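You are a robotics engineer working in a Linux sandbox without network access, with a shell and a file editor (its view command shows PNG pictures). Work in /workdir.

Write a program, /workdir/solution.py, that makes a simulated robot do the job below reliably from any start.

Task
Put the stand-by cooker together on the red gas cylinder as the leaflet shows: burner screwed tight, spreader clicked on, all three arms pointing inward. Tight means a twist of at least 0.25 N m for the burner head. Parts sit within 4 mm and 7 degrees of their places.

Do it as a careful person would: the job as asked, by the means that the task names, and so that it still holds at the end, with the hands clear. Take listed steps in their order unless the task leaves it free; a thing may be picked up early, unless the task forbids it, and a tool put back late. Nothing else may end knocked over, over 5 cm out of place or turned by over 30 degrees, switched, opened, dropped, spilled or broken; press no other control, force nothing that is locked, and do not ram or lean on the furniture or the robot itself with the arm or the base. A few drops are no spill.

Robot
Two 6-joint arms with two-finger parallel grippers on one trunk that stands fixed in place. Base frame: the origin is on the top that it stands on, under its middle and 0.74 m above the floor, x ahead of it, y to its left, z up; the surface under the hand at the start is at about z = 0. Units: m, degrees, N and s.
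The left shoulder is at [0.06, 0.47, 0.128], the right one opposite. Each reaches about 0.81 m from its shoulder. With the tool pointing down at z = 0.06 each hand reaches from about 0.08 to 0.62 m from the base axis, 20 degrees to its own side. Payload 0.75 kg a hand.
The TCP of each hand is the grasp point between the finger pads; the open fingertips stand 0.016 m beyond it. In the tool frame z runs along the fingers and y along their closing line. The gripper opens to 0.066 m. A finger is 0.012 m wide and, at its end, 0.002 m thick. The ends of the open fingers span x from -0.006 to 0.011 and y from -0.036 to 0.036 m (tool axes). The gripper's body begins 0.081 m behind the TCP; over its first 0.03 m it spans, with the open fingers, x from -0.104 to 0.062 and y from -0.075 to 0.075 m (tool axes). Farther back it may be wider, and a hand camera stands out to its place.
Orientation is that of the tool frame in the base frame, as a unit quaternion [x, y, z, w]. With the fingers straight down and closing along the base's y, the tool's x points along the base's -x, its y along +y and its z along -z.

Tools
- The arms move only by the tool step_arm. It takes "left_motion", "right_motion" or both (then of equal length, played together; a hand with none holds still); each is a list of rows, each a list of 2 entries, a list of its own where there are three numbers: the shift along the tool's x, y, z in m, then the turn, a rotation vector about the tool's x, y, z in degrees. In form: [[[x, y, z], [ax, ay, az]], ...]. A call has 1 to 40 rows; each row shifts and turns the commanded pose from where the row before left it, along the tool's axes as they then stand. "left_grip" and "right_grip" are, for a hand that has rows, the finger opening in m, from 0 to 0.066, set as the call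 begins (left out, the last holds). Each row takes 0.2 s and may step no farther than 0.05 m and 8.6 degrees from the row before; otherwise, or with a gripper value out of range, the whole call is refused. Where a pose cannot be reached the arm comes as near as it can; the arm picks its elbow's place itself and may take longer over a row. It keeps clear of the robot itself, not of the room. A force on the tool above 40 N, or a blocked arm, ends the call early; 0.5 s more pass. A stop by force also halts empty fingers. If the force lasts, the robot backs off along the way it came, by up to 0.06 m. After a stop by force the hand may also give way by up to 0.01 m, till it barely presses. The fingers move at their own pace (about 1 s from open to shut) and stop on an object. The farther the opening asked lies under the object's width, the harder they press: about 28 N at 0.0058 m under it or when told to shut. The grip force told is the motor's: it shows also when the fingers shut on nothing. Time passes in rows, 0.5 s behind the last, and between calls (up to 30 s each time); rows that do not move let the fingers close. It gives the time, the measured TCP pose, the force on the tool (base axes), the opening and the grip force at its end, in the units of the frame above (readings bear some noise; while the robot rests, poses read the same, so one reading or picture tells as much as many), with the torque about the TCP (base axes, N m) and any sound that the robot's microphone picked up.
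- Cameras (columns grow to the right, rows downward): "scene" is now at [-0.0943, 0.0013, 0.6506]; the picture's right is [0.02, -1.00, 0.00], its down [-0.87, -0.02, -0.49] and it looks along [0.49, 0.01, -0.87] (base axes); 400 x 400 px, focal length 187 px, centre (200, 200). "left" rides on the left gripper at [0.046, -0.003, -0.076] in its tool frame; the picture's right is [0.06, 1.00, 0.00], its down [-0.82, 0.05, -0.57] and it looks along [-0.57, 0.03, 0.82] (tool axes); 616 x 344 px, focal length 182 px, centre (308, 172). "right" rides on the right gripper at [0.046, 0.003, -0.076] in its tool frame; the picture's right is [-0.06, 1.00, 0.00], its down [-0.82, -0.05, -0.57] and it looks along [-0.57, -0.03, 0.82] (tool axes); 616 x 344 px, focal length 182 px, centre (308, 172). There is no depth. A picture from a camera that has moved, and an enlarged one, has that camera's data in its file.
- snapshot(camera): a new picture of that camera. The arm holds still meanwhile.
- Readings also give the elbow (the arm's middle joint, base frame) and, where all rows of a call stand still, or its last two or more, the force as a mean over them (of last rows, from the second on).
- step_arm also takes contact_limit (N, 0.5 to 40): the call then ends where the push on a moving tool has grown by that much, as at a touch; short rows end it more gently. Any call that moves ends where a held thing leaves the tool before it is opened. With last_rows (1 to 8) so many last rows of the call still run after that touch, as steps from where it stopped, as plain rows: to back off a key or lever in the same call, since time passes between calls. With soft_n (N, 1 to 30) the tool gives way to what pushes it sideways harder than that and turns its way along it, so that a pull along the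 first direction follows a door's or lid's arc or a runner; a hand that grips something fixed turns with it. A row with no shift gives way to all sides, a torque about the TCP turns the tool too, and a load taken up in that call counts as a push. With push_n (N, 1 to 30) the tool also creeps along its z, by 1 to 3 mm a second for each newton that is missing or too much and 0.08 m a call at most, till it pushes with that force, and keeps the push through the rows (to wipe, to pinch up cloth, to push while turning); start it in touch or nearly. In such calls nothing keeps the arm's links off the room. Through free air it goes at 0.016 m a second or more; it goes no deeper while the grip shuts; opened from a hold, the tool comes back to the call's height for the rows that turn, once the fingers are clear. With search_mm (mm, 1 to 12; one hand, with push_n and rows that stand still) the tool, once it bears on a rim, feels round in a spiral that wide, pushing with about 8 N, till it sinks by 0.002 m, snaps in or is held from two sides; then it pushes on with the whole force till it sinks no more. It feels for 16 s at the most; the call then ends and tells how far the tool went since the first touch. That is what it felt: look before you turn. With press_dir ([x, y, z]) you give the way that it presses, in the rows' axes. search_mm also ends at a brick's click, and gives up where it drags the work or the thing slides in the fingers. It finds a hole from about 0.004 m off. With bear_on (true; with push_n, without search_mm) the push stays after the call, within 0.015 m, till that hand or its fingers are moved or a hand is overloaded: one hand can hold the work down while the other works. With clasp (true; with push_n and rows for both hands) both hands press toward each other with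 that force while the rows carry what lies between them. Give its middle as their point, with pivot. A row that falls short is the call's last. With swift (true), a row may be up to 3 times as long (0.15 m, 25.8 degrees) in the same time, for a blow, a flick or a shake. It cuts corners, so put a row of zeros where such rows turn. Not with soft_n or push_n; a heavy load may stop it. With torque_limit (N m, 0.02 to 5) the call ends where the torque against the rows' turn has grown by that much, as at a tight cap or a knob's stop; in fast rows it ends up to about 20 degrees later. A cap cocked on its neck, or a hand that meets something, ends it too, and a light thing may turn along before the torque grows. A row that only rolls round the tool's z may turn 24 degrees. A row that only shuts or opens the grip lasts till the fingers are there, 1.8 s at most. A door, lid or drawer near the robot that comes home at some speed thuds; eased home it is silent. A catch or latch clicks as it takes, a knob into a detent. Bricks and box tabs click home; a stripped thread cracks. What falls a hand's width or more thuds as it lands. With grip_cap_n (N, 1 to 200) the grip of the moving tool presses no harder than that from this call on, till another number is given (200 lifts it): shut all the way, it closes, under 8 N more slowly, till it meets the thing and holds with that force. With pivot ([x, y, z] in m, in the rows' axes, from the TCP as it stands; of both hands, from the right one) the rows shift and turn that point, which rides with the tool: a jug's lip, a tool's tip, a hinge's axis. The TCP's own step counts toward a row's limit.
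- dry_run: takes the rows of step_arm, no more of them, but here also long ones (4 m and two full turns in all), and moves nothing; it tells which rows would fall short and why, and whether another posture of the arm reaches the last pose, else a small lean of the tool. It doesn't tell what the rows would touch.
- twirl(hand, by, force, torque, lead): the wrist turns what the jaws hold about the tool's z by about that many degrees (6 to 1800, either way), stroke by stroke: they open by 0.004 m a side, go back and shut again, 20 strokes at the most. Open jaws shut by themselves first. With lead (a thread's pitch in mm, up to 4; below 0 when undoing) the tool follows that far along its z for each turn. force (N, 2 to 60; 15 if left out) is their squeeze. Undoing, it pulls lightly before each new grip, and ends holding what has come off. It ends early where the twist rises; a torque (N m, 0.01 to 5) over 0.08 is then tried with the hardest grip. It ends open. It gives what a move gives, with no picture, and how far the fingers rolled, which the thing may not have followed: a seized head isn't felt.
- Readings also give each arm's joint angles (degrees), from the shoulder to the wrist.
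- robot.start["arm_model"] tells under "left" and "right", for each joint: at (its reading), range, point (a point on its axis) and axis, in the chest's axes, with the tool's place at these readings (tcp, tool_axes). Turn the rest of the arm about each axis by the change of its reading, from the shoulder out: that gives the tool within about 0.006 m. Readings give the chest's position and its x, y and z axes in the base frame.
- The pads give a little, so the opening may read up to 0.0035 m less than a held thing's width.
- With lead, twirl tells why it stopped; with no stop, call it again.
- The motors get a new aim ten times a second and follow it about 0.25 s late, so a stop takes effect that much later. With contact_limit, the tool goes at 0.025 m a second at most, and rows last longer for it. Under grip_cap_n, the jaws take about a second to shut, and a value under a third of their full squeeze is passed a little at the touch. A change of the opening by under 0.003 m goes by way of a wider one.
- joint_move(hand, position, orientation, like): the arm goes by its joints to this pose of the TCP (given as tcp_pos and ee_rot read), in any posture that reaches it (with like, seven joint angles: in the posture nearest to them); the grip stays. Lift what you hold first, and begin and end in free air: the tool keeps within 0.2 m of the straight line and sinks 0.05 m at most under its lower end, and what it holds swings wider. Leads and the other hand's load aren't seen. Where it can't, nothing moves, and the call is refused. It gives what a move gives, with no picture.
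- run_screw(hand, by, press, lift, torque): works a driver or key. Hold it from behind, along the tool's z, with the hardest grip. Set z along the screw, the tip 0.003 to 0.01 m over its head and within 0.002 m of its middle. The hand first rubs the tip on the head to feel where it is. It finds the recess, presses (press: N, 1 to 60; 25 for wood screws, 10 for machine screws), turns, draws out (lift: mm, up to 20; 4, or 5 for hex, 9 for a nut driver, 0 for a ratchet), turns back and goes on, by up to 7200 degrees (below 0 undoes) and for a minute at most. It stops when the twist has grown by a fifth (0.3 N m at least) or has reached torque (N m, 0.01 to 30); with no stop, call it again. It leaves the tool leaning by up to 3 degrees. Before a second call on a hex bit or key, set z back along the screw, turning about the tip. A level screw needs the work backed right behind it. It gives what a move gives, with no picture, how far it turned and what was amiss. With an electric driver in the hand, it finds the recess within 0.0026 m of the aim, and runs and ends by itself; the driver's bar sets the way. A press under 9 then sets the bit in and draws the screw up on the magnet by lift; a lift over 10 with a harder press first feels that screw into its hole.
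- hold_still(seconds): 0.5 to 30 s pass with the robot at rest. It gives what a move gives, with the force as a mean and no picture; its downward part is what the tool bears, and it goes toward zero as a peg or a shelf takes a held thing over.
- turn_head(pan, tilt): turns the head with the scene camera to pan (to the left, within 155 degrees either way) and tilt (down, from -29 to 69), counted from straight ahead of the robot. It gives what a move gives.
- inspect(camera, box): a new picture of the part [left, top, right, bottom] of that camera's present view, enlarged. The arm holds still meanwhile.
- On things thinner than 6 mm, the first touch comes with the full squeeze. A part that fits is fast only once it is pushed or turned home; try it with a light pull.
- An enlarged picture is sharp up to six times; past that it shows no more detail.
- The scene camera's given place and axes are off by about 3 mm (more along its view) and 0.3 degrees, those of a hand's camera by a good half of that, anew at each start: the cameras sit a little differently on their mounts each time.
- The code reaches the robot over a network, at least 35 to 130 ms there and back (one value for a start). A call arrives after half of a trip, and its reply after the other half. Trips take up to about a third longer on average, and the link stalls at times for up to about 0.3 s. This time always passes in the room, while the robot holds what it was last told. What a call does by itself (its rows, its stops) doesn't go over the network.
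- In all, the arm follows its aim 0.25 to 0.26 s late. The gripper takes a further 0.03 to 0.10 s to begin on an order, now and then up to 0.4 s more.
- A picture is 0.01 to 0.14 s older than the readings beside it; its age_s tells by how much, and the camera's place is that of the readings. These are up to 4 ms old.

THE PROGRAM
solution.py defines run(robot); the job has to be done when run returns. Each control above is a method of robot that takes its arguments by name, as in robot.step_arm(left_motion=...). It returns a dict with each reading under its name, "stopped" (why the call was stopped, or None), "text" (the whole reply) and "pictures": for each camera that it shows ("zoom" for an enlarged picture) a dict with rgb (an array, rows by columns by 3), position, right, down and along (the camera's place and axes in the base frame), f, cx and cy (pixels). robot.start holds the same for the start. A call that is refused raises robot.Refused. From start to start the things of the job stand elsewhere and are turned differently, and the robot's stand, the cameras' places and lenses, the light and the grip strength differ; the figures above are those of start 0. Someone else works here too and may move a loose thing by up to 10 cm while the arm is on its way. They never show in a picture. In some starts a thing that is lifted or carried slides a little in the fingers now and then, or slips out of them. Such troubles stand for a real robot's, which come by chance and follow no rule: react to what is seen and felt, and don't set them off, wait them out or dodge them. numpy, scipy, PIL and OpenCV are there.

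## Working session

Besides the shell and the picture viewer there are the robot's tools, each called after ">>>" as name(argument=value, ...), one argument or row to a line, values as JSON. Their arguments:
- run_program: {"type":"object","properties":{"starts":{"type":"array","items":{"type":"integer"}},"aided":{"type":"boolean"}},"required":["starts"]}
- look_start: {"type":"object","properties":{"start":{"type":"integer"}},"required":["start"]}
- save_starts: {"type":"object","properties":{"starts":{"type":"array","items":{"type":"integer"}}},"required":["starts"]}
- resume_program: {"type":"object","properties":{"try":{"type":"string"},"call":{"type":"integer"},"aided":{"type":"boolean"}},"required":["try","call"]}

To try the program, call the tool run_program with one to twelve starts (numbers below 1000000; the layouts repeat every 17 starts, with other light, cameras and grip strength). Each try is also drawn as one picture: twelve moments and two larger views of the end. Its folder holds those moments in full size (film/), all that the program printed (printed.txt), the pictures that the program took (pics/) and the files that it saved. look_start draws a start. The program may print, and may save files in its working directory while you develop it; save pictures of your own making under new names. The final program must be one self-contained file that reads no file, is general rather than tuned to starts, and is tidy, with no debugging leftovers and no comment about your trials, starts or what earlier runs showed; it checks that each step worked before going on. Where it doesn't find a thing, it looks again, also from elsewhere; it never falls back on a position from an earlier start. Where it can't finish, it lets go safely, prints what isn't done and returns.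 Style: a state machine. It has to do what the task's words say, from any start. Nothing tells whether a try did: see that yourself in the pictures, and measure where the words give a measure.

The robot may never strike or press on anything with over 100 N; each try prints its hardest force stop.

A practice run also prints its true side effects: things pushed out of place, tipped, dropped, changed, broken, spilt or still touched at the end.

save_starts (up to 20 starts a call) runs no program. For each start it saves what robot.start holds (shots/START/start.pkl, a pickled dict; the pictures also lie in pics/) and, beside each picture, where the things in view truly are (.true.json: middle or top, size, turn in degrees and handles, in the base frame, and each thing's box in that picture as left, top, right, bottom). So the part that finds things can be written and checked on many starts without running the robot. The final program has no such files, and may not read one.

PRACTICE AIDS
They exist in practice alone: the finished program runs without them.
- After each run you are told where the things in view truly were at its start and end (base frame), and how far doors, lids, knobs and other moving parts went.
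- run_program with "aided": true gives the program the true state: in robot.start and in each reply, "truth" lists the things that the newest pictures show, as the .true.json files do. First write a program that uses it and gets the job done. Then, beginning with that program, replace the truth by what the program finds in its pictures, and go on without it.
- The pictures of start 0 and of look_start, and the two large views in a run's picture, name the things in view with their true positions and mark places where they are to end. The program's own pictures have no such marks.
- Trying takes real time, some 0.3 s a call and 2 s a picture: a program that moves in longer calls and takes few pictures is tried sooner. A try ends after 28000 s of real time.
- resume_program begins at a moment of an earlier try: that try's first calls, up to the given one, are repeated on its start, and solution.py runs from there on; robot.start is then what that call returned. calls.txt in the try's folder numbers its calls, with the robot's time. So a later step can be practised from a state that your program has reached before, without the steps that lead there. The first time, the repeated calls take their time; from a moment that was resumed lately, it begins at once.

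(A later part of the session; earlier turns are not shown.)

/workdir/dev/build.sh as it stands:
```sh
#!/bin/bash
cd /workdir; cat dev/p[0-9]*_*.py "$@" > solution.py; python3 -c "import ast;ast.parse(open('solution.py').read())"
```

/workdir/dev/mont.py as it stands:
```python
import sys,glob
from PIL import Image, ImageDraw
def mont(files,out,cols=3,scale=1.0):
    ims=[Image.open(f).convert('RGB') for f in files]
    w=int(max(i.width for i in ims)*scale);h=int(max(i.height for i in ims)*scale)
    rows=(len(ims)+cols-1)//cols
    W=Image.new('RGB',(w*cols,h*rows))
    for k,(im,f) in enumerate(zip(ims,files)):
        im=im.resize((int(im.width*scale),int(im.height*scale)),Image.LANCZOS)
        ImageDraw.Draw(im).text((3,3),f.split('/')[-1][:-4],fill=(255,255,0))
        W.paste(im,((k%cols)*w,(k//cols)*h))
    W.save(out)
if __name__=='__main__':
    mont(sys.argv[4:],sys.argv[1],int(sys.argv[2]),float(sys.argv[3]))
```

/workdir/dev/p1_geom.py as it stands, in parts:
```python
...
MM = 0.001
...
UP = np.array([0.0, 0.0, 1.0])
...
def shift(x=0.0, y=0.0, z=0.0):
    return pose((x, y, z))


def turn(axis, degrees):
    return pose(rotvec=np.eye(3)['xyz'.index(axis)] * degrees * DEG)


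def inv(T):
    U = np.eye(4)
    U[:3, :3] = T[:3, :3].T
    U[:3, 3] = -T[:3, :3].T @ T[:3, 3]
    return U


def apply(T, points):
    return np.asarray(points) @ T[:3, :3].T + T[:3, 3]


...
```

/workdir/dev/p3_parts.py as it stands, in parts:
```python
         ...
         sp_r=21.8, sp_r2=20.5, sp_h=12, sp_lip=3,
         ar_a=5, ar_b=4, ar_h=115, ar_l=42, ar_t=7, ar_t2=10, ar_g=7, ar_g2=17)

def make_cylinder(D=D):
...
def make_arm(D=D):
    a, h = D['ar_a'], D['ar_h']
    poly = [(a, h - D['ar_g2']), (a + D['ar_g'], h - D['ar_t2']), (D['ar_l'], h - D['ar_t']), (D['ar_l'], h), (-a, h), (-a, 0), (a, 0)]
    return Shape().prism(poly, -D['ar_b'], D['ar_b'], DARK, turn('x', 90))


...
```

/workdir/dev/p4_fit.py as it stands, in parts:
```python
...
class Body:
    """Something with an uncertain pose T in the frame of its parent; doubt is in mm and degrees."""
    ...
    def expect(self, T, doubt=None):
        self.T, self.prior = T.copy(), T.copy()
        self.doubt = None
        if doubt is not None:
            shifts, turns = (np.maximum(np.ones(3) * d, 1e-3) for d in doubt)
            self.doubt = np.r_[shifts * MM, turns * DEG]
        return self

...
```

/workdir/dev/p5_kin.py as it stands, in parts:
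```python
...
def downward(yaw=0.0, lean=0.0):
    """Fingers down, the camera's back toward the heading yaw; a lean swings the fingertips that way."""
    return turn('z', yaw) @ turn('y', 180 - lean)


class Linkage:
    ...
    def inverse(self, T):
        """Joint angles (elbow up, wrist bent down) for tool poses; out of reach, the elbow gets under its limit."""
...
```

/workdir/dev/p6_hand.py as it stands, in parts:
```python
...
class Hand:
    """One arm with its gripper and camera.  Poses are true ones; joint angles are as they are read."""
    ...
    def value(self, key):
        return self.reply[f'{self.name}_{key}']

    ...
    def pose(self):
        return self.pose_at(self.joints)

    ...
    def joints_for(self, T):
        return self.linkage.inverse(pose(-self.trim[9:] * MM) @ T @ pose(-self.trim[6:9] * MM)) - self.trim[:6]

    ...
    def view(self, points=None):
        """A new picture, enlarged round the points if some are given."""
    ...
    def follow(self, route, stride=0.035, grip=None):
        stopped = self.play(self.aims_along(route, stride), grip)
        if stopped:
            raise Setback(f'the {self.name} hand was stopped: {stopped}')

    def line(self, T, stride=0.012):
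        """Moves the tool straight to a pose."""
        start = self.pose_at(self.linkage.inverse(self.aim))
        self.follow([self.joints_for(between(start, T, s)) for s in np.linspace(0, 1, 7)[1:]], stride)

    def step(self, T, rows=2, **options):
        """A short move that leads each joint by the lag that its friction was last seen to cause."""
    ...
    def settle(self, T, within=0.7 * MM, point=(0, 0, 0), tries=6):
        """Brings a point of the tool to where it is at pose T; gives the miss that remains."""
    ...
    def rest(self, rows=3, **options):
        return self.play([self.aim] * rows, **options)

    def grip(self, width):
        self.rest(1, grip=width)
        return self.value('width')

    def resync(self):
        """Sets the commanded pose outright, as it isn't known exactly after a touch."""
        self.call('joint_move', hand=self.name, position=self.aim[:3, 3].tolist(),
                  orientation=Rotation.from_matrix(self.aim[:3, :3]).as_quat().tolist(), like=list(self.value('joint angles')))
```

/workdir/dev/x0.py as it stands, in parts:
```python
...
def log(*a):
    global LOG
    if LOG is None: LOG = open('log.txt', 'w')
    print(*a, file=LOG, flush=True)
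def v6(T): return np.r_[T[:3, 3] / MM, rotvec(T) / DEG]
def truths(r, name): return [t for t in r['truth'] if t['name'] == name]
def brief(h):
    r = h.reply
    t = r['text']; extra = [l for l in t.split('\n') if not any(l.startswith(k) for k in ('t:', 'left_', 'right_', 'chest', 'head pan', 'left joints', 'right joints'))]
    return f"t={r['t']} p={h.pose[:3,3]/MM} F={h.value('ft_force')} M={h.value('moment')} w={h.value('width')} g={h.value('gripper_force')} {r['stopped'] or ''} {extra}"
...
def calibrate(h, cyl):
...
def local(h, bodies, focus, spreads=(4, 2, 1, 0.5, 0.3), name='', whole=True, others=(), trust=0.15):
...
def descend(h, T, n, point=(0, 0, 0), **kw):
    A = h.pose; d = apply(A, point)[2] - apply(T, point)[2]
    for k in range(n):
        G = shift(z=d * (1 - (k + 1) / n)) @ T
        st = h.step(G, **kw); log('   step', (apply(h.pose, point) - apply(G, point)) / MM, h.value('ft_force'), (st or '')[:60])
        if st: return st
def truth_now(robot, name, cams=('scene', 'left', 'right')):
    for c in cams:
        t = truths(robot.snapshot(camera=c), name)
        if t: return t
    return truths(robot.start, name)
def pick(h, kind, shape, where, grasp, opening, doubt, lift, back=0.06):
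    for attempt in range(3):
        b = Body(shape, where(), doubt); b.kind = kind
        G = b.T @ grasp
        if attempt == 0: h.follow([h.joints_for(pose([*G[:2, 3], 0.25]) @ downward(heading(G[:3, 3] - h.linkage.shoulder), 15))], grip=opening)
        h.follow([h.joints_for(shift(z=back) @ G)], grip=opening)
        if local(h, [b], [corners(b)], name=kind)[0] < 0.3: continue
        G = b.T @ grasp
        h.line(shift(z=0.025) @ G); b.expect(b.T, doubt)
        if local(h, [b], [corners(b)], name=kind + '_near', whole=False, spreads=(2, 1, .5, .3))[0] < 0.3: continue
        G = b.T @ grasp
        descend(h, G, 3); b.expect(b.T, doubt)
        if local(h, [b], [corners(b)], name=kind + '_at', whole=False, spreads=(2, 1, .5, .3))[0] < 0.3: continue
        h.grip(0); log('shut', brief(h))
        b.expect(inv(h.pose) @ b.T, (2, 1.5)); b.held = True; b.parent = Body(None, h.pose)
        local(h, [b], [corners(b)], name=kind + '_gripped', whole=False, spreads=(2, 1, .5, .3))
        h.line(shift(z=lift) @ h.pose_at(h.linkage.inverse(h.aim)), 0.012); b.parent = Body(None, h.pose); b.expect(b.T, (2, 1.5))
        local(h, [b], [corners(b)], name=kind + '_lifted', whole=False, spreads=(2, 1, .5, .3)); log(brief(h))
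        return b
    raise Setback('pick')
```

>>> run_program(
  starts=[15],
  aided=true,
)

```text
start 15: the program crashed; ended at 346 s after 288 calls; force stops 1, the hardest at 49 N; side effects: none; picture: runs/011_start15/film.png
truly, at the start (base frame, m): small gas cylinder middle [0.227, 0.068, 0.089], turned -91.0 degrees; wind shield middle [0.102, 0.261, 0.017], turned -86.0 degrees; pot support arm middle [0.122, -0.119, 0.073], turned -89.0 degrees; pot support arm middle [0.177, -0.118, 0.073], turned -89.0 degrees; pot support arm middle [0.232, -0.117, 0.073], turned -89.0 degrees; burner head middle [0.375, 0.171, 0.032], turned 52.0 degrees; flame spreader middle [0.277, 0.246, 0.014], turned 105.0 degrees; burner board middle [0.344, 0.231, 0.011], turned -87.0 degrees; arm holder middle [0.177, -0.122, 0.026], turned -89.0 degrees; stand-by cooker leaflet middle [0.537, 0.095, 0.133], turned -90.0 degrees; fresh quail egg middle [0.2, -0.255, 0.023], turned 139.0 degrees; fresh quail egg middle [0.15, -0.255, 0.023], turned 127.0 degrees; fresh quail egg middle [0.2, -0.305, 0.023], turned -177.0 degrees; upper egg tier middle [0.345, -0.295, 0.01], turned -90.0 degrees; fresh quail egg middle [0.15, -0.305, 0.023], turned 49.0 degrees; pulp egg holder middle [0.175, -0.305, 0.007], turned -90.0 degrees
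truly, at the end (base frame, m): small gas cylinder middle [0.218, 0.073, 0.089], turned -100.0 degrees; wind shield middle [0.219, 0.072, 0.175], turned -88.0 degrees; pot support arm middle [0.123, -0.119, 0.074], turned -89.0 degrees; pot support arm middle [0.177, -0.117, 0.073], turned -89.0 degrees; pot support arm middle [0.232, -0.116, 0.073], turned -89.0 degrees; burner head middle [0.218, 0.073, 0.192], turned -7.0 degrees; flame spreader middle [0.218, 0.073, 0.223], turned 80.0 degrees; arm holder middle [0.177, -0.122, 0.026], turned -89.0 degrees; fresh quail egg middle [0.15, -0.255, 0.023], turned 127.0 degrees; fresh quail egg middle [0.2, -0.255, 0.023], turned 139.0 degrees; fresh quail egg middle [0.15, -0.305, 0.023], turned 49.0 degrees; fresh quail egg middle [0.2, -0.305, 0.023], turned -177.0 degrees; pulp egg holder middle [0.175, -0.305, 0.007], turned -90.0 degrees; fresh quail egg middle [0.15, -0.355, 0.023], turned 5.0 degrees; fresh quail egg middle [0.2, -0.355, 0.023], turned -147.0 degrees; upper egg tier middle [0.345, -0.295, 0.01], turned -90.0 degrees
Traceback (most recent call last):
  File "solution.py", line 904, in run
    part = pick(h, 'arm', make_arm(), lambda: armpose(t), grasp, 0.028, ((3, 3, 2), (1.5, 1.5, 3)), 0.055, back=0.075)
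  File "solution.py", line 801, in pick
    h.line(shift(z=0.025) @ G); b.expect(b.T, doubt)
    ~~~~~~^^^^^^^^^^^^^^^^^^^^
  File "solution.py", line 694, in line
    self.follow([self.joints_for(between(start, T, s)) for s in np.linspace(0, 1, 7)[1:]], stride)
    ~~~~~~~~~~~^^^^^^^^^^^^^^^^^^^^^^^^^^^^^^^^^^^^^^^^^^^^^^^^^^^^^^^^^^^^^^^^^^^^^^^^^^^^^^^^^^^
  File "solution.py", line 689, in follow
    raise Setback(f'the {self.name} hand was stopped: {stopped}')
<run_path>.Setback: the right hand was stopped: stopped in row 6 (right hand): the force on the tool passed its limit at 49 N (the readings are from after the stop); the commanded pose is now the measured one
```

```bash
cd /workdir; sed -n '/fit head_lifted/,$p' runs/011_start15/log.txt | grep -v "fit twirl\|fit spreader\|fit over\|fit hover" | cut -c1-250 | sed "s/'size': \[[^]]*\], //g; s/t=[0-9.]* //; s/g=.*\[\]//" | awk '!/^roll/ || NR<40 || /stopped/ || (NR%5==0)'; cd runs/011_start15; ls v*arm*; python3 ../../dev/mont.py /tmp/m.png 2 0.7 v*arm*.jpg film/$(ls film | tail -1)
```

```text
  fit head_lifted [ -0.58   0.11  51.8    0.03 179.47  -0.18] moved [-0.02  0.01 -0.02  0.01 -0.02 -0.  ] [[0.61, 185.0]]
p=[372.91 172.74  88.94] F=[1.3, -0.3, -5.5] M=[-0.13, -0.12, -0.03] w=0.0509 
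   step [-1.18 -0.28 -5.02] [2.4, -7.5, 3.0] 
   step [ 1.11  0.34 -0.66] [5.6, -11.2, 3.1] 
   step [ 0.18 -0.37 -0.35] [4.3, -12.9, 3.5] 
   step [ 1.63  0.58 -0.03] [5.1, -12.0, 2.9] 
   step [ 0.31 -0.91 -0.2 ] [3.9, -11.5, 3.4] 
   step [1.82 1.47 1.39] [4.9, -11.1, 2.7] 
settle 0.5983756446545517
   step [ 0.92  0.36 -2.07] [2.3, -5.9, 1.3] 
   step [0.76 0.21 0.84] [2.4, -5.9, 1.8] 
   step [0.18 0.54 0.89] [4.4, -11.1, 3.0] 
   step [0.44 0.11 1.41] [0.2, -0.2, 1.4] 
   step [1.16 0.61 1.35] [-1.4, 3.0, 5.9] 
foot [  1.16   0.64 167.35] [{'name': 'burner head', 'centre': [0.227, 0.068, 0.199], 'yaw': 28.0, 'tilt': 0, 'foot_top_z': [0.167, 0.23]}]
settle 0.2786926111116327
shut p=[225.79  67.92 217.29] F=[1.6, -5.6, 2.2] M=[0.13, 0.23, 0.0] w=0.0502 
roll 58.6 p=[226.03  68.53 217.12] F=[1.3, -4.6, 0.1] M=[0.72, 0.49, 0.05] w=0.0502 
roll 118.6 p=[225.37  68.58 216.9 ] F=[-0.8, -3.0, 0.3] M=[0.53, -0.31, 0.06] w=0.0502 
roll 178.5 p=[225.5   68.27 216.61] F=[-1.0, -2.6, 0.0] M=[-0.04, 0.01, 0.05] w=0.0502 
roll 238.6 p=[225.18  67.82 216.42] F=[-1.1, -1.8, 2.6] M=[0.44, 0.31, 0.04] w=0.0502 
roll 298.8 p=[224.92  67.8  216.07] F=[-1.5, 0.3, 2.9] M=[0.49, -0.28, 0.05] w=0.0502 
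[([0.225, 0.069, 0.197], 90.0), ([0.225, 0.068, 0.089], -91.0), ([0.226, 0.068, 0.175], -80.0)] 0.1657549267029046
settle 0.3964269353287862
shut p=[224.69  69.41 216.06] F=[4.4, -10.0, 3.2] M=[0.38, 0.35, 0.04] w=0.0511 
roll 59.5 p=[225.01  70.24 216.24] F=[2.4, -5.9, -0.7] M=[0.43, 0.24, 0.07] w=0.0511 
roll 119.3 p=[221.15  70.02 215.84] F=[1.9, -9.3, 2.4] M=[0.58, -0.19, 0.05] w=0.0511 
roll 179.1 p=[220.58  69.52 215.85] F=[-1.1, -3.1, 0.1] M=[-0.16, -0.44, 0.03] w=0.0511 
roll 239.4 p=[220.05  69.67 215.33] F=[-1.6, 0.6, -0.2] M=[-0.39, -0.3, 0.08] w=0.0511 
roll 299.4 p=[219.79  70.55 215.29] F=[-2.6, 1.9, -1.8] M=[0.23, -0.39, 0.03] w=0.0511 
[([0.221, 0.071, 0.196], 150.0), ([0.221, 0.071, 0.089], -96.0), ([0.222, 0.07, 0.175], -84.0)] 0.16450722384943398
settle 0.5093905854046226
shut p=[220.06  69.18 214.29] F=[1.7, -6.1, 0.1] M=[0.27, 0.06, 0.04] w=0.0507 
roll 59.4 p=[219.4   70.31 214.01] F=[-1.3, 2.3, -2.1] M=[-0.14, -0.26, 0.04] w=0.0507 
roll 119.4 p=[219.85  71.52 213.9 ] F=[-0.1, -3.0, -0.4] M=[0.3, -0.2, 0.04] w=0.0507 
roll 179.3 p=[221.27  71.59 213.67] F=[1.5, -5.1, 0.3] M=[0.23, -0.46, 0.07] w=0.0507 
roll 239.5 p=[221.95  70.44 213.51] F=[0.6, -2.9, -1.1] M=[0.61, 0.16, 0.07] w=0.0507 
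roll 299.4 p=[220.59  69.24 213.5 ] F=[-1.8, 0.5, -5.7] M=[0.25, -0.27, 0.03] w=0.0506 
[([0.22, 0.071, 0.195], -147.0), ([0.22, 0.071, 0.089], -96.0), ([0.221, 0.07, 0.175], -85.0)] 0.1632595943392892
settle 0.6113851753575332
shut p=[219.15  70.48 213.58] F=[1.3, -5.8, 2.5] M=[0.21, -0.16, 0.03] w=0.0504 
roll 239.3 p=[219.33  70.78 212.66] F=[-0.8, -0.9, 0.1] M=[-0.26, -0.24, 0.05] w=0.0504 
[([0.219, 0.071, 0.194], -87.0), ([0.219, 0.071, 0.089], -97.0), ([0.22, 0.07, 0.175], -85.0)] 0.16201200315981745
settle 0.5682608123225119
shut p=[218.65  71.16 211.5 ] F=[0.3, 0.3, 5.6] M=[0.08, -0.01, 0.02] w=0.0512 
roll 58.4 p=[218.9   71.66 211.12] F=[0.0, 1.4, 3.3] M=[0.46, 0.29, 0.03] w=0.0511 
roll 274.1 p=[220.3   70.43 210.03] F=[-1.5, 5.7, -7.2] M=[-0.71, -0.08, -0.29] w=0.0509 g=29.0 stopped in row 4 (left hand): the torque grew by the amount asked; the commanded pose is now the measured one ['stopped in row 4 (left hand): the 
[([0.219, 0.072, 0.192], 6.0), ([0.219, 0.072, 0.089], -97.0), ([0.219, 0.071, 0.175], -86.0)] 0.16086992340832723
tight 273.86 276.1 p=[220.3   70.43 210.03] F=[0.2, 1.9, -1.8] M=[-0.6, 0.12, 0.01] w=0.0509  
tight 274.33 278.1 p=[220.3   70.43 210.03] F=[1.1, -4.2, 1.3] M=[0.26, -0.08, 0.3] w=0.0509  [([0.219, 0.072, 0.192], 6.0), ([0.219, 0.072, 0.089], -97.0), ([0.219, 0.071, 0.175], -86.0)]
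tight 275.92 280.1 p=[220.28  70.32 210.02] F=[1.3, -5.5, 1.4] M=[0.44, -0.06, 0.38] w=0.0509  
tight 277.32 282.1 p=[220.36  70.2  210.03] F=[1.7, -5.9, 0.8] M=[0.42, -0.05, 0.43] w=0.0506  [([0.219, 0.072, 0.192], 3.0), ([0.219, 0.072, 0.089], -97.0), ([0.219, 0.071, 0.175], -86.0)]
tight 279.26 284.1 p=[220.65  70.08 210.04] F=[-0.1, -1.0, -2.2] M=[0.21, -0.12, 0.42] w=0.0506  
tight 281.32 286.1 p=[220.42  69.97 210.04] F=[-0.9, 1.9, -4.5] M=[-0.36, -0.14, 0.44] w=0.0505  [([0.219, 0.072, 0.192], 2.0), ([0.219, 0.072, 0.089], -97.0), ([0.219, 0.071, 0.175], -86.0)]
tight 282.93 288.1 p=[220.2   70.06 210.04] F=[-0.1, -2.0, 1.2] M=[0.03, 0.21, 0.48] w=0.0504  
tight 284.27 290.1 p=[220.38  69.96 210.02] F=[-0.3, -2.5, 1.0] M=[0.2, 0.13, 0.56] w=0.0504  [([0.219, 0.072, 0.192], 0.0), ([0.219, 0.072, 0.089], -97.0), ([0.219, 0.071, 0.175], -86.0)]
tight 286.77 292.1 p=[219.95  70.24 210.03] F=[-0.7, -0.9, 0.6] M=[0.02, 0.11, 0.51] w=0.0504  
tight 288.2 294.1 p=[220.14  70.13 209.93] F=[0.6, -3.9, 4.4] M=[0.29, 0.08, 0.61] w=0.0504  [([0.218, 0.072, 0.192], -2.0), ([0.218, 0.072, 0.089], -98.0), ([0.219, 0.071, 0.175], -86.0)]
tight 290.0 296.1 p=[220.42  69.92 209.93] F=[1.6, -6.5, 4.2] M=[0.34, -0.1, 0.69] w=0.0504  
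tight 291.21 298.1 p=[220.3   69.92 209.94] F=[0.9, -2.6, 1.5] M=[-0.02, 0.17, 0.7] w=0.0504  [([0.218, 0.072, 0.192], -4.0), ([0.218, 0.072, 0.089], -98.0), ([0.219, 0.071, 0.175], -86.0)]
tight 294.04 300.1 p=[219.97  70.4  209.82] F=[-0.6, -2.6, 1.4] M=[-0.02, 0.19, 0.67] w=0.0504  
tight 295.14 302.1 p=[220.15  70.3  209.84] F=[0.6, -4.6, 5.1] M=[0.25, 0.07, 0.8] w=0.0504  [([0.218, 0.073, 0.192], -7.0), ([0.218, 0.073, 0.089], -100.0), ([0.219, 0.072, 0.175], -88.0)]
   step [14.71 -9.71  7.3 ] [2.6, -2.8, 1.5] 
   step [ 7.95 -4.18  4.64] [0.2, -0.6, 3.8] 
   step [ 4.95 -5.02 -0.89] [-0.2, 1.1, 11.7] 
shut p=[287.93 242.48  27.66] F=[0.1, 2.0, 11.2] M=[0.13, -0.14, -0.01] w=0.0421 
p=[279.59 244.98  65.11] F=[-0.1, -0.3, -6.0] M=[-0.19, -0.06, 0.04] w=0.0421 
   step [-0.5  -0.46 -7.91] [3.7, -11.8, 4.3] 
   step [-0.52 -0.42  0.67] [-0.6, 1.3, -5.4] 
   step [ 0.27 -0.54 -1.14] [4.0, -11.3, 3.7] 
   step [-4.6  -2.14  0.4 ] [3.7, -11.8, 4.6] 
   step [ 0.23 -0.11  0.4 ] [4.5, -10.9, 2.3] 
   step [-4.43 -0.82  1.32] [3.3, -10.2, 2.1] 
settle 2.746409882106539
   step [-0.94 -0.75  3.28] [-0.5, 1.0, -2.0] 
   step [-0.67 -0.55  3.09] [2.1, -8.9, 3.3] 
   step [ 1.13 -0.23  0.63] [3.4, -11.7, 3.3] 
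   step [ 0.98 -0.1   3.31] [4.1, -8.5, 8.9] 
foot [  1.     0.07 218.3 ]
push 10 p=[219.74  67.04 237.19] F=[2.2, -5.7, 11.6] M=[0.26, 0.12, 0.02] w=0.0421  foot [  1.08   0.08 218.  ]
push 14 p=[219.53  67.13 236.61] F=[2.7, -7.5, 16.4] M=[0.3, 0.58, -0.06] w=0.0421 g=31.2  ['heard: snap'] foot [  0.94  -0.14 217.34]
push 18 p=[219.51  67.34 236.71] F=[2.8, -5.6, 21.6] M=[0.32, 0.69, -0.11] w=0.0421  foot [  1.01  -0.19 217.35]
push 22 p=[219.5   67.45 236.69] F=[1.8, -5.5, 26.5] M=[0.33, 0.8, -0.05] w=0.0421  foot [  1.09  -0.22 217.29]
[{'name': 'flame spreader', 'centre': [0.218, 0.073, 0.223], 'yaw': 80.0, 'tilt': 0, 'foot_top_z': [0.217, 0.229]}]
mount [ 2.01  0.4  -2.07 -0.08  0.05  0.07]
calib 0.4 0.21 [-0.16 -0.21  0.21  0.59  0.31 -4.68  0.11 -0.06 -0.02  0.36 -1.04 -0.04]
calib 0.29 2.35 [-0.25 -0.08 -0.1   0.7   0.98 -5.15  0.46  0.18 -0.83  0.91  1.92  0.19]
calib 0.44 2.73 [-0.5  -0.08 -0.05  1.02  0.89 -5.31  0.61  0.03 -0.99  0.53  2.09  0.2 ]
calib 0.51 13.78 [ 0.88 -0.28  0.38  1.15 -0.5  -3.33  0.61 -0.38  0.17 11.01 -7.19 -0.07]
  fit arm [ 122.1  -138.22   15.04    1.42    0.12   91.5 ] moved [-0.72  0.23  0.04  0.97 -0.84  0.5 ] [[0.72, 198.6], [0.75, 202.2]]
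v039_arm.jpg
v040_arm.jpg
```

View /tmp/m.png

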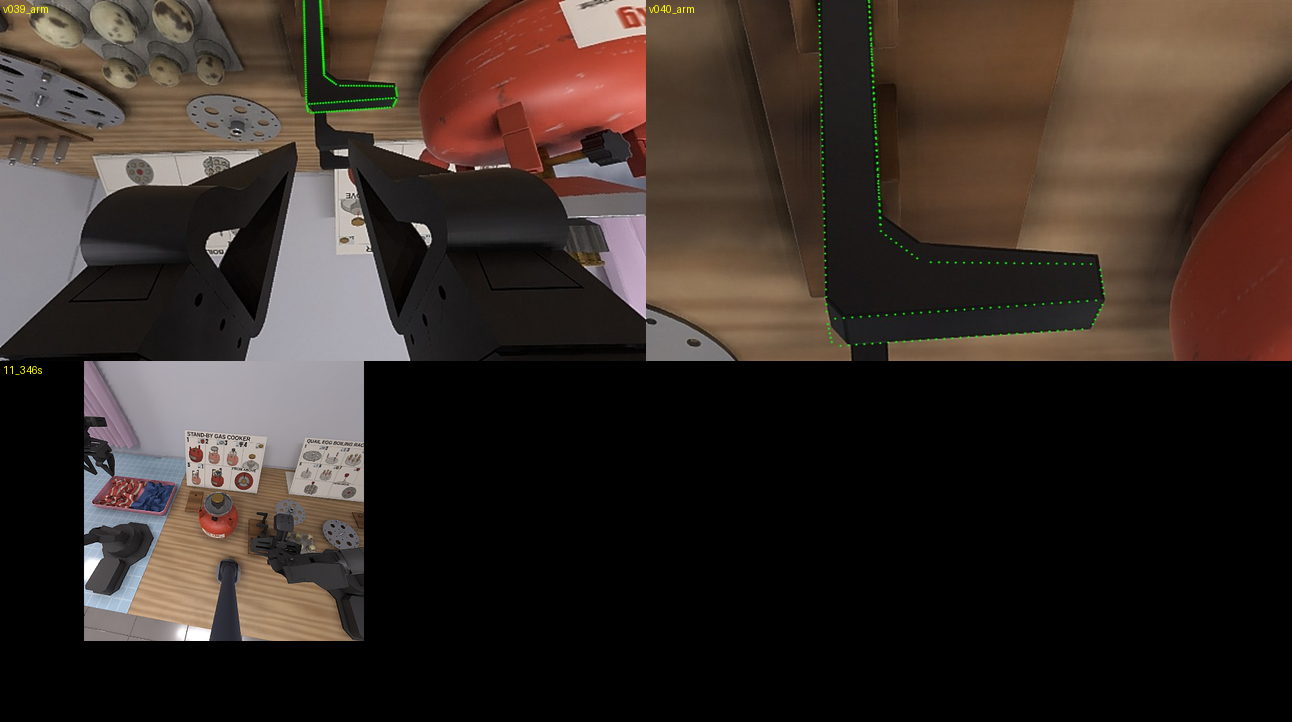

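```bash
cd /workdir; python3 - <<'E'
s=open('dev/p3_parts.py').read()
s=s.replace("ar_t=7, ar_t2=10, ar_g=7, ar_g2=17","ar_t=8, ar_t2=12, ar_g=6, ar_g2=18")
open('dev/p3_parts.py','w').write(s)
s=open('dev/x0.py').read()
s=s.replace("h.follow([h.joints_for(shift(z=back) @ G)], grip=opening)","h.follow([h.joints_for(G @ shift(z=-back))], grip=opening)").replace("h.line(shift(z=0.025) @ G)","h.line(G @ shift(z=-0.025))")
s=s.replace("        descend(h, G, 3); b.expect","        [h.step(G @ shift(z=-d)) for d in (0.016, 0.008, 0)]; b.expect")
s=s.replace("""st = h.step(G, **kw); log('   step', (apply(h.pose, point) - apply(G, point)) / MM, h.value('ft_force'), (st or '')[:60])""",
"""q0 = h.joints; st = h.step(G, **kw); log('   step', (apply(h.pose, point) - apply(G, point)) / MM, h.value('ft_force'), 'want', h.joints_for(G) - q0, 'got', h.joints - q0, 'lag', h.linkage.inverse(h.aim) - h.joints, (st or '')[:60])""")
open('dev/x0.py','w').write(s)
E
cat > dev/x2.py <<'E'
def run(robot):
    L, R = Hand(robot, 'left'), Hand(robot, 'right')
    R.follow([R.PARK]); L.follow([L.PARK]); robot.turn_head(pan=8, tilt=55)
    def cylinder():
        t = truth_now(robot, 'small gas cylinder')[0]
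        return shift(*t['centre'][:2]) @ turn('z', t['yaw'] + 90)
    cyl = Body(make_cylinder(), cylinder()); cyl.kind = 'cyl'
    h = R; calibrate(h, cyl); lags = h.lags.copy()
    arms = sorted(truths(robot.start, 'pot support arm'), key=lambda t: t['centre'][0])
    def armpose(t): return shift(*t['centre'][:2], 0.015) @ turn('z', t['yaw'] + 180) @ shift(-0.0185)
    for t, k, grasp, back in ((arms[0], 0, shift(z=0.075) @ downward(-90, 40), 0.07), (arms[1], 2, shift(z=0.068) @ downward(0, 0), 0.075)):
        part = pick(h, 'arm', make_arm(), lambda: armpose(t), grasp, 0.028, ((3, 3, 2), (1.5, 1.5, 3)), 0.055, back=back)
        socket = lambda z: cyl.T @ turn('z', 120 * k) @ shift(0.075, 0, z) @ turn('z', 180)
        place = lambda z, o=(0, 0): socket(z) @ shift(o[0] * MM, o[1] * MM) @ inv(part.T)
        h.line(shift(z=0.12) @ h.pose, 0.03)
        h.follow([h.joints_for(shift(0, -0.06) @ place(0.19)), h.joints_for(place(0.18))]); part.parent = Body(None, h.pose); cyl.expect(cylinder(), (2, 0.5))
        focus = lambda: [apply(socket(0.158), [[0.02, 0.02, -0.02], [-0.02, -0.02, 0.04], [0.02, -0.02, 0], [-0.02, 0.02, 0]])]
        foot = lambda: v6(inv(socket(0.158)) @ h.pose @ part.T)
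        for o in ((0, 0), (2, 0), (0, -2), (-2, 2), (0, 0)):
            log('=== offset', o); h.lags = lags.copy(); part.parent = Body(None, h.pose); part.expect(part.T, (2, 2)); cyl.expect(cyl.T, (2, 0.5))
            local(h, [part, cyl], focus(), name='over')
            descend(h, place(0.162, o), 4, part.T[:3, 3]); part.expect(part.T, (1, 1))
            local(h, [part, cyl], focus(), name='hover', spreads=(1, .5, .3), whole=False)
            log('settle', h.settle(place(0.161, o), 0.4 * MM, part.T[:3, 3]) / MM, foot())
            descend(h, place(0.155, o), 3, part.T[:3, 3]); part.expect(part.T, (2, 2))
            local(h, [part, cyl], focus(), name='touch', spreads=(2, 1, .5, .3), whole=False); log('touch', foot())
            if foot()[2] > -2:
                h.rest(10, push_n=8, search_mm=4, press_dir=(inv(h.aim)[:3, :3] @ -UP).tolist()); log('search', brief(h), 'foot', foot())
            else: descend(h, place(0.128), 7, part.T[:3, 3], contact_limit=12)
            part.expect(part.T, (2, 2)); local(h, [part, cyl], focus(), name='pushed', spreads=(3, 2, 1, .5, .3)); log('end', foot())
            log([(t['centre'], t['yaw'], t['tilt']) for n in ('pot support arm', 'small gas cylinder') for t in truths(robot.snapshot(camera='right'), n)])
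            h.line(shift(z=0.182 - apply(h.pose, part.T[:3, 3])[2]) @ h.pose, 0.006); h.resync()
        descend(h, place(0.162), 4, part.T[:3, 3]); h.settle(place(0.161), 0.4 * MM, part.T[:3, 3])
        h.rest(10, push_n=8, search_mm=4, press_dir=(inv(h.aim)[:3, :3] @ -UP).tolist()); log('search', brief(h), 'foot', foot())
        h.grip(0.028); h.line(h.pose @ shift(z=-0.07)); h.view(); h.resync()
        log(truths(robot.snapshot(camera='right'), 'pot support arm'))
        h.follow([h.joints_for(pose([0.2, -0.15, 0.3]) @ downward(60, 30))])
E
dev/build.sh dev/x0.py dev/x2.py
```

```text
(no output)
```

>>> run_program(
  starts=[15],
  aided=true,
)

```text
start 15: the program ran to its end; ended at 496 s after 393 calls; force stops 0; side effects: none; picture: runs/012_start15/film.png
truly, at the start (base frame, m): small gas cylinder middle [0.227, 0.068, 0.089], turned -91.0 degrees; wind shield middle [0.102, 0.261, 0.017], turned -86.0 degrees; pot support arm middle [0.122, -0.119, 0.073], turned -89.0 degrees; pot support arm middle [0.177, -0.118, 0.073], turned -89.0 degrees; pot support arm middle [0.232, -0.117, 0.073], turned -89.0 degrees; burner head middle [0.375, 0.171, 0.032], turned 52.0 degrees; flame spreader middle [0.277, 0.246, 0.014], turned 105.0 degrees; burner board middle [0.344, 0.231, 0.011], turned -87.0 degrees; arm holder middle [0.177, -0.122, 0.026], turned -89.0 degrees; stand-by cooker leaflet middle [0.537, 0.095, 0.133], turned -90.0 degrees; fresh quail egg middle [0.2, -0.255, 0.023], turned 139.0 degrees; fresh quail egg middle [0.15, -0.255, 0.023], turned 127.0 degrees; fresh quail egg middle [0.2, -0.305, 0.023], turned -177.0 degrees; upper egg tier middle [0.345, -0.295, 0.01], turned -90.0 degrees; fresh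 quail egg middle [0.15, -0.305, 0.023], turned 49.0 degrees; pulp egg holder middle [0.175, -0.305, 0.007], turned -90.0 degrees
truly, at the end (base frame, m): small gas cylinder middle [0.222, 0.06, 0.089], turned -97.0 degrees; wind shield middle [0.102, 0.261, 0.017], turned -86.0 degrees; pot support arm middle [0.339, 0.106, 0.004], turned 4.0 degrees; pot support arm middle [0.225, 0.056, 0.127], turned -34.0 degrees; pot support arm middle [0.23, -0.124, 0.073], turned -88.0 degrees; burner head middle [0.396, 0.195, 0.026], turned 14.0 degrees; flame spreader middle [0.277, 0.246, 0.014], turned 105.0 degrees; arm holder middle [0.175, -0.131, 0.026], turned -88.0 degrees; fresh quail egg middle [0.2, -0.255, 0.023], turned 139.0 degrees; fresh quail egg middle [0.15, -0.255, 0.023], turned 127.0 degrees; fresh quail egg middle [0.2, -0.305, 0.023], turned -177.0 degrees; fresh quail egg middle [0.15, -0.305, 0.023], turned 49.0 degrees; pulp egg holder middle [0.175, -0.305, 0.007], turned -90.0 degrees; napkin middle [0.321, 0.456, 0.017], its own corners [[0.394, 0.546, 0.005], [0.231, 0.554, 0.005], [0.228, 0.359, 0.005], [0.42, 0.359, 0.031]], 43% lying open; fresh quail egg middle [0.2, -0.355, 0.023], turned -147.0 degrees; fresh quail egg middle [0.15, -0.355, 0.023], turned 5.0 degrees
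```

```bash
cd /workdir; cut -c1-260 runs/012_start15/log.txt | sed "s/'size': \[[^]]*\], //g; s/t=[0-9.]* //" | head -75; cd runs/012_start15;  python3 ../../dev/mont.py /tmp/m.png 4 0.43 $(ls v*.jpg | head -20)
```

```text
mount [ 2.    0.4  -2.06 -0.09  0.05  0.07]
calib 0.66 0.16 [ 0.01 -0.29  0.14  0.16  0.56 -4.36  0.09 -0.05 -0.1   0.2  -0.94 -0.02]
calib 0.68 0.79 [-0.17 -0.23 -0.01  0.42  0.82 -4.65  0.51 -0.02 -0.48  0.03  0.55  0.09]
calib 0.64 1.18 [-0.25 -0.26  0.08  0.52  0.68 -4.74  0.61 -0.13 -0.49 -0.12  0.33  0.07]
calib 0.66 1.62 [-0.67 -0.33  0.32  0.76  0.42 -5.12  0.57 -0.14 -0.96 -2.37  0.64  0.11]
  fit arm [ 118.78 -138.37   16.11   -0.07    1.36   90.9 ] moved [-0.81  3.56  1.11  0.83  0.9  -0.1 ] [[0.6, 189.0], [0.67, 189.0]]
  fit arm_near [ 115.13 -138.56   18.44   -0.31    1.44   91.07] moved [-0.17  3.69  2.27 -0.1   0.2   0.17] [[0.71, 182.8]]
  fit arm_at [ 113.48 -139.04   17.68   -0.97    1.45   91.61] moved [-0.43  1.66 -0.78 -0.41  0.44  0.54] [[0.7, 174.0]]
shut p=[ 117.69 -136.15   92.  ] F=[-0.7, 1.1, 3.8] M=[-0.08, 0.02, -0.12] w=0.0092 g=30.4  []
  fit arm_gripped [  50.2    -0.64   55.01 -104.71 -102.98   37.63] moved [ 0.82 -0.06  0.01  0.75  0.17 -0.04] [[0.68, 159.0]]
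  fit arm_lifted [  50.97    0.89   54.44 -104.05 -102.81   39.73] moved [ 1.54  0.95 -0.05  1.18 -1.1   0.14] [[0.74, 160.0]]
p=[ 116.97 -138.36  139.78] F=[0.1, 0.6, -4.7] M=[0.14, 0.0, 0.15] w=0.0092 g=31.5  []
=== offset (0, 0)
  fit over [  53.05    0.78   53.22 -100.26 -103.93   39.97] moved [-0.07  2.36 -0.45  1.56 -0.07 -2.72] [[0.62, 161.0], [0.42, 66.0]]
  fit over [225.64  67.08   0.51   0.05  -0.18  -1.  ] moved [-1.34 -0.94  0.51  0.05 -0.18  0.  ] [[0.78, 262.2], [0.88, 74.9]]
   step [  1.57   0.11 -12.01] [7.1, 11.0, 0.9] want [-0.78 -1.02  3.2   3.94 -2.42 -5.75] got [-0.82  0.09  3.3   3.76 -2.51 -5.88] lag [-0.16 -1.6   0.3   0.38 -0.16 -0.07] 
   step [-0.59  0.04 -9.48] [6.6, 11.6, 1.3] want [ 0.04 -1.14  0.68  0.4  -0.58 -0.25] got [ 0.05 -0.25  0.72  0.45 -0.42 -0.11] lag [ 0.01 -1.55  0.29  0.3  -0.34 -0.24] 
   step [-1.21 -0.64 -0.86] [6.3, 9.7, 0.9] want [-0.01 -0.91  0.73  0.17 -0.83 -0.53] got [ 0.03 -1.09  1.17  0.31 -0.99 -0.66] lag [-0.02 -1.18 -0.15  0.17 -0.15 -0.08] 
   step [-0.23 -1.03 -0.82] [-1.5, -0.3, -0.1] want [-0.04  0.18  0.3   0.09 -0.51 -0.26] got [-0.09  0.06  0.6   0.18 -0.51 -0.57] lag [ 0.06  0.62 -0.35  0.1  -0.18  0.21] 
  fit hover [  54.06    0.95   53.81  -99.87 -103.7    40.69] moved [ 0.14  0.34 -1.12  0.6  -0.25  0.  ] [[0.66, 82.0]]
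  fit hover [226.09  67.03   0.42   0.08  -0.27  -1.04] moved [-0.89 -0.98  0.42  0.08 -0.27 -0.04] [[0.86, 97.3]]
settle 1.1157572414451467 [-1.08 -0.15  2.75 -0.05  0.24 -0.01]
   step [0.72 0.67 2.11] [0.3, 0.8, 0.9] want [ 0.01  0.01  0.33  0.24 -0.15 -0.1 ] got [-0.03 -0.08  0.21  0.37 -0.24 -0.33] lag [ 0.06 -0.21  0.16  0.   -0.29  0.18] 
   step [ 0.64  0.71 -3.32] [-3.7, -3.9, -1.7] want [ 0.05  0.1   0.48 -0.   -0.24  0.03] got [-0.    0.54  0.34  0.07 -0.27  0.07] lag [ 0.06  0.15  0.27 -0.17 -0.27  0.11] 
   step [-0.31  0.69 -3.7 ] [5.8, 12.5, -2.8] want [ 0.05 -0.43  0.49  0.05 -0.29 -0.24] got [ 0.09 -0.06  0.52  0.17 -0.37 -0.42] lag [-0.02 -1.56  0.21 -0.21 -0.2   0.32] 
  fit touch [  52.05    0.67   55.7   -98.77 -102.38   41.95] moved [-0.19 -2.77  0.01  1.79  0.17  0.05] [[0.86, 77.0]]
  fit touch [225.93  67.17   0.41   0.03  -0.18  -1.05] moved [-1.06 -0.84  0.41  0.03 -0.18 -0.05] [[0.86, 134.5]]
touch [ 0.28 -3.23 -6.18  1.86  0.22  0.23]
   step [-0.95  2.04  3.65] [7.7, 14.4, 0.5] want [-0.71 -1.75  4.23  3.05 -3.25 -3.06] got [-0.53 -2.11  4.43  3.28 -3.85 -3.18] lag [-0.36 -1.13  0.02 -0.2   0.39  0.4 ] 
   step [-0.85  2.05  5.97] [0.8, 2.8, 1.9] want [-0.19  0.42  0.37  0.05  0.06 -0.29] got [-0.07  0.02  0.22  0.3  -0.18 -0.3 ] lag [-0.44  0.64  0.21 -0.43  0.27  0.38] 
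   step [-0.95  2.23  3.89] [-0.4, 2.3, 1.9] want [-0.12  0.47  0.7   0.03 -0.29 -0.41] got [-0.07  0.36  0.42  0.44 -0.37 -0.28] lag [-0.47  0.51  0.46 -0.59  0.35  0.25] 
   step [-0.58  1.32  2.41] [1.9, 5.7, 5.2] want [-0.05  0.18  0.82 -0.12 -0.45 -0.56] got [-0.09  0.05  0.81  0.52 -0.52 -1.29] lag [-0.09  0.62  0.42 -0.85  0.41  1.  ] 
   step [-0.56  0.72  0.7 ] [0.6, 5.4, 4.0] want [ 0.04  0.21  0.54 -0.35 -0.45  0.31] got [ 0.07  0.1   0.71 -0.   -0.67 -0.13] lag [-0.15  0.7   0.25 -0.72  0.61  0.6 ] 
   step [-0.35 -0.66  0.49] [2.5, 6.5, 4.2] want [-0.03  0.2   0.35 -0.05 -0.3   0.  ] got [-0.07  0.07  0.44  0.04 -0.19 -0.08] lag [-0.09  0.8   0.19 -0.43  0.45  0.68] 
   step [-2.03 -0.05 -2.58] [-0.3, 4.1, 3.8] want [ 0.04  0.22  0.42  0.22 -0.63 -0.35] got [ 0.04  0.48  0.39  0.53 -0.33 -0.06] lag [-0.13  0.51  0.23 -0.46  0.18  0.57] 
  fit pushed [  49.29    0.69   54.17  -98.9  -102.41   41.97] moved [ 0.08 -0.85  3.04 -0.08 -0.05  0.08] [[0.72, 118.0], [0.75, 69.0]]
  fit pushed [225.68  64.74   1.04   0.18  -0.09  -3.  ] moved [-1.26 -3.28  1.04  0.18 -0.08 -2.  ] [[0.69, 430.6], [0.75, 270.4]]
end [  2.53  -6.21 -31.06   0.34  -0.75   1.79]
[([0.281, 0.071, 0.183], -1.0, 6), ([0.177, -0.12, 0.073], -88.0, 1), ([0.232, -0.118, 0.073], -88.0, 1), ([0.227, 0.065, 0.089], -93.0, 0)]
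=== offset (2, 0)
  fit over [  44.45    0.62   56.53  -98.6  -102.33   42.39] moved [ 0.1  -5.08  1.78  0.36 -0.17 -0.05] [[0.78, 162.0], [0.93, 57.0]]
  fit over [225.74  63.93   0.01   0.21  -0.08  -4.17] moved [ 0.1  -0.81 -1.03  0.03  0.01 -1.18] [[0.72, 292.7], [0.87, 76.4]]
   step [ -4.17   3.55 -15.72] [6.7, 13.6, 2.1] want [ 0.22 -4.85  8.73 -0.13 -6.78 -0.24] got [ 0.93 -3.49  9.14 -0.31 -7.41 -0.68] lag [-0.51 -1.86 -0.01 -0.02  0.38  0.24] 
   step [-5.19  2.21 -8.95] [4.6, 12.0, -3.9] want [-0.71 -1.32  0.08  0.41  0.17  0.11] got [-0.04 -0.58  0.26  0.08  0.06  0.36] lag [-0.86 -2.33 -0.1   0.52  0.35 -0.05] 
   step [-5.6   1.87 -5.16] [6.2, 14.1, -1.3] want [-0.66 -0.7   0.31  0.55 -0.36 -0.58] got [-0.17 -0.11  0.07  0.55  0.14 -0.29] lag [-0.85 -2.39  0.17  0.46 -0.24 -0.14] 
   step [-5.22  1.82 -2.24] [5.4, 13.5, 1.4] want [-0.49 -0.54  0.71  0.23 -0.96 -0.63] got [-0.16 -0.22  0.54  0.65 -0.53 -0.48] lag [-1.09 -2.12  0.29  0.04 -0.33 -0.24] 
  fit hover [  44.23    0.63   56.5   -98.65 -102.36   42.3 ] moved [ 0.02 -0.13  0.18 -0.07  0.03 -0.  ] [[0.92, 77.0]]
  fit hover [226.4   62.39  -0.81   0.19  -0.12  -2.83] moved [ 0.83 -2.32 -1.83  0.01 -0.03  0.17] [[0.61, 158.0]]
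settle 1.4587292868694688 [1.19 0.95 2.25 0.21 0.22 0.31]
   step [ 0.46 -0.92 -0.86] [1.1, 2.0, 0.5] want [ 0.1  -0.    0.45  0.26 -0.65  0.11] got [ 0.08  0.    0.49  0.03 -0.55  0.16] lag [-0.11 -0.98  0.12  0.46 -0.35 -0.24] 
   step [ 0.34 -0.86  0.82] [3.1, 7.4, 1.6] want [ 0.02  0.03  0.25  0.38 -0.37 -0.27] got [-0.12  0.03  0.02  0.41  0.06 -0.21] lag [-0.55 -0.98  0.35  0.37 -0.76 -0.41] 
   step [ 0.29 -0.29 -0.79] [2.7, 5.2, 1.7] want [ 0.14  0.03  0.5   0.13 -0.71 -0.28] got [ 0.08 -0.05  0.83  0.42 -0.96 -0.91] lag [-0.05 -0.89 -0.04  0.07 -0.24  0.23] 
  fit touch [  44.44    0.67   56.29  -98.9  -102.66   42.03] moved [ 0.03  0.29  0.   -0.4  -0.04 -0.01] [[0.93, 73.0]]
  fit touch [227.63  59.34   0.91   0.14  -0.09  -1.9 ] moved [ 2.23 -5.29 -0.11 -0.04  0.    1.1 ] [[0.54, 238.8]]
touch [ 3.28 -1.12 -5.67 -0.56  0.18 -0.72]
   step [ 0.02  1.01 -0.06] [-5.3, -2.6, -1.7] want [-0.59  0.82 -0.85  0.49  1.17 -1.11] got [-0.77  1.04 -1.04  1.12  1.26 -0.94] lag [-1.09 -0.37 -0.52 -0.5   0.13 -0.06] 
   step [0.24 1.39 0.68] [-2.5, -2.8, -3.4] want [ 0.18 -0.14  0.74 -0.33 -0.63 -0.6 ] got [ 0.23  0.    0.48 -0.26 -0.67 -0.65] lag [0. 0. 0. 0. 0. 0.] stopped in row 3 (right hand): the force on the tool changed
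  fit pushed [  45.3     0.7    56.67  -99.24 -103.02   41.58] moved [ 0.01  0.35 -0.88 -0.55  0.02 -0.02] [[0.78, 146.0], [0.86, 76.0]]
  fit pushed [226.83  60.4    0.21   0.27   0.08  -5.97] moved [ 1.38 -4.28 -0.81  0.09  0.16 -2.97] [[0.53, 427.8], [0.52, 293.1]]
end [ -0.21  -5.71 -11.83  -0.48   0.11   4.05]
[([0.284, 0.057, 0.2], -1.0, 7), ([0.177, -0.12, 0.073], -88.0, 1), ([0.232, -0.118, 0.073], -88.0, 1), ([0.229, 0.06, 0.089], -98.0, 0)]
=== offset (0, -2)
  fit over [  44.16    0.62   57.51  -99.47 -103.35   41.21] moved [-0.03 -1.41  0.2  -0.44  0.   -0.05] [[0.79, 163.0], [0.92, 59.0]]
  fit over [226.65  60.41  -0.19   0.28   0.1   -8.03] moved [-0.19 -0.   -0.4   0.01  0.02 -2.07] [[0.72, 367.3], [0.83, 112.7]]
   step [-0.01  0.89 -9.69] [5.9, 9.3, 4.2] want [ 1.58 -2.74  4.58 -5.11 -4.91  8.17] got [ 1.69 -1.69  4.41 -5.29 -4.77  8.1 ] lag [ 0.09 -1.55  0.57 -0.01 -0.39  0.27] 
   step [-0.82 -1.12 -6.78] [5.4, 8.9, 1.0] want [-0.11 -1.01  0.71  0.39 -0.67 -0.24] got [-0.1  -0.57  0.97  0.33 -0.54 -0.08] lag [-0.21 -1.78  0.27  0.26 -0.49 -0.36] 
   step [-0.52 -1.71 -3.76] [4.0, 7.2, 0.2] want [-0.01 -0.4   0.26  0.27 -0.66 -0.47] got [-0.05 -0.24  0.46  0.2  -0.38 -0.52] lag [-0.   -1.86  0.13  0.32 -0.74 -0.29] 
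   step [-0.28  0.23 -0.4 ] [4.3, 7.6, 0.2] want [ 0.04 -0.12  0.33  0.29 -0.8  -0.27] got [ 0.04  0.05  0.09  0.36 -0.52 -0.42] lag [-0.04 -1.97  0.4   0.24 -0.97 -0.15] 
  fit hover [  44.26    0.55   57.46  -99.52 -103.35   41.13] moved [-0.07  0.11 -0.03 -0.05  0.05  0.01] [[0.9, 75.0]]
  fit hover [227.34  59.98   0.13   0.23   0.08  -8.11] moved [ 0.55 -0.36 -0.09 -0.04 -0.   -2.14] [[0.76, 184.3]]
settle 0.6418101582192302 [ 0.61 -1.87  2.85 -0.05 -0.35  0.15]
   step [0.26 1.41 2.18] [2.8, 2.1, 7.2] want [ 0.15  0.01  0.33 -0.43 -0.53  0.18] got [ 0.05  0.06  0.03 -0.02 -0.5   0.2 ] lag [ 0.27 -0.56  0.1  -0.28 -0.25 -0.05] 
   step [0.33 1.67 4.16] [2.4, 2.5, 9.0] want [ 0.1  -0.01  0.62 -0.27 -0.35 -0.22] got [ 0.05 -0.27  0.58  0.11 -0.76  0.06] lag [ 0.3  -0.25  0.   -0.41  0.17 -0.14] 
   step [0.55 2.58 6.04] [-2.3, -2.8, 10.8] want [ 0.05  0.3   0.36 -0.23  0.08 -0.49] got [ 0.06  0.02  0.08  0.09 -0.31 -0.33] lag [ 0.09  0.74  0.27 -0.51  0.34 -0.17] 
  fit touch [  44.84    0.57   57.43  -99.6  -103.45   40.94] moved [ 0.    0.44 -0.39 -0.18  0.04 -0.03] [[0.93, 75.0]]
```

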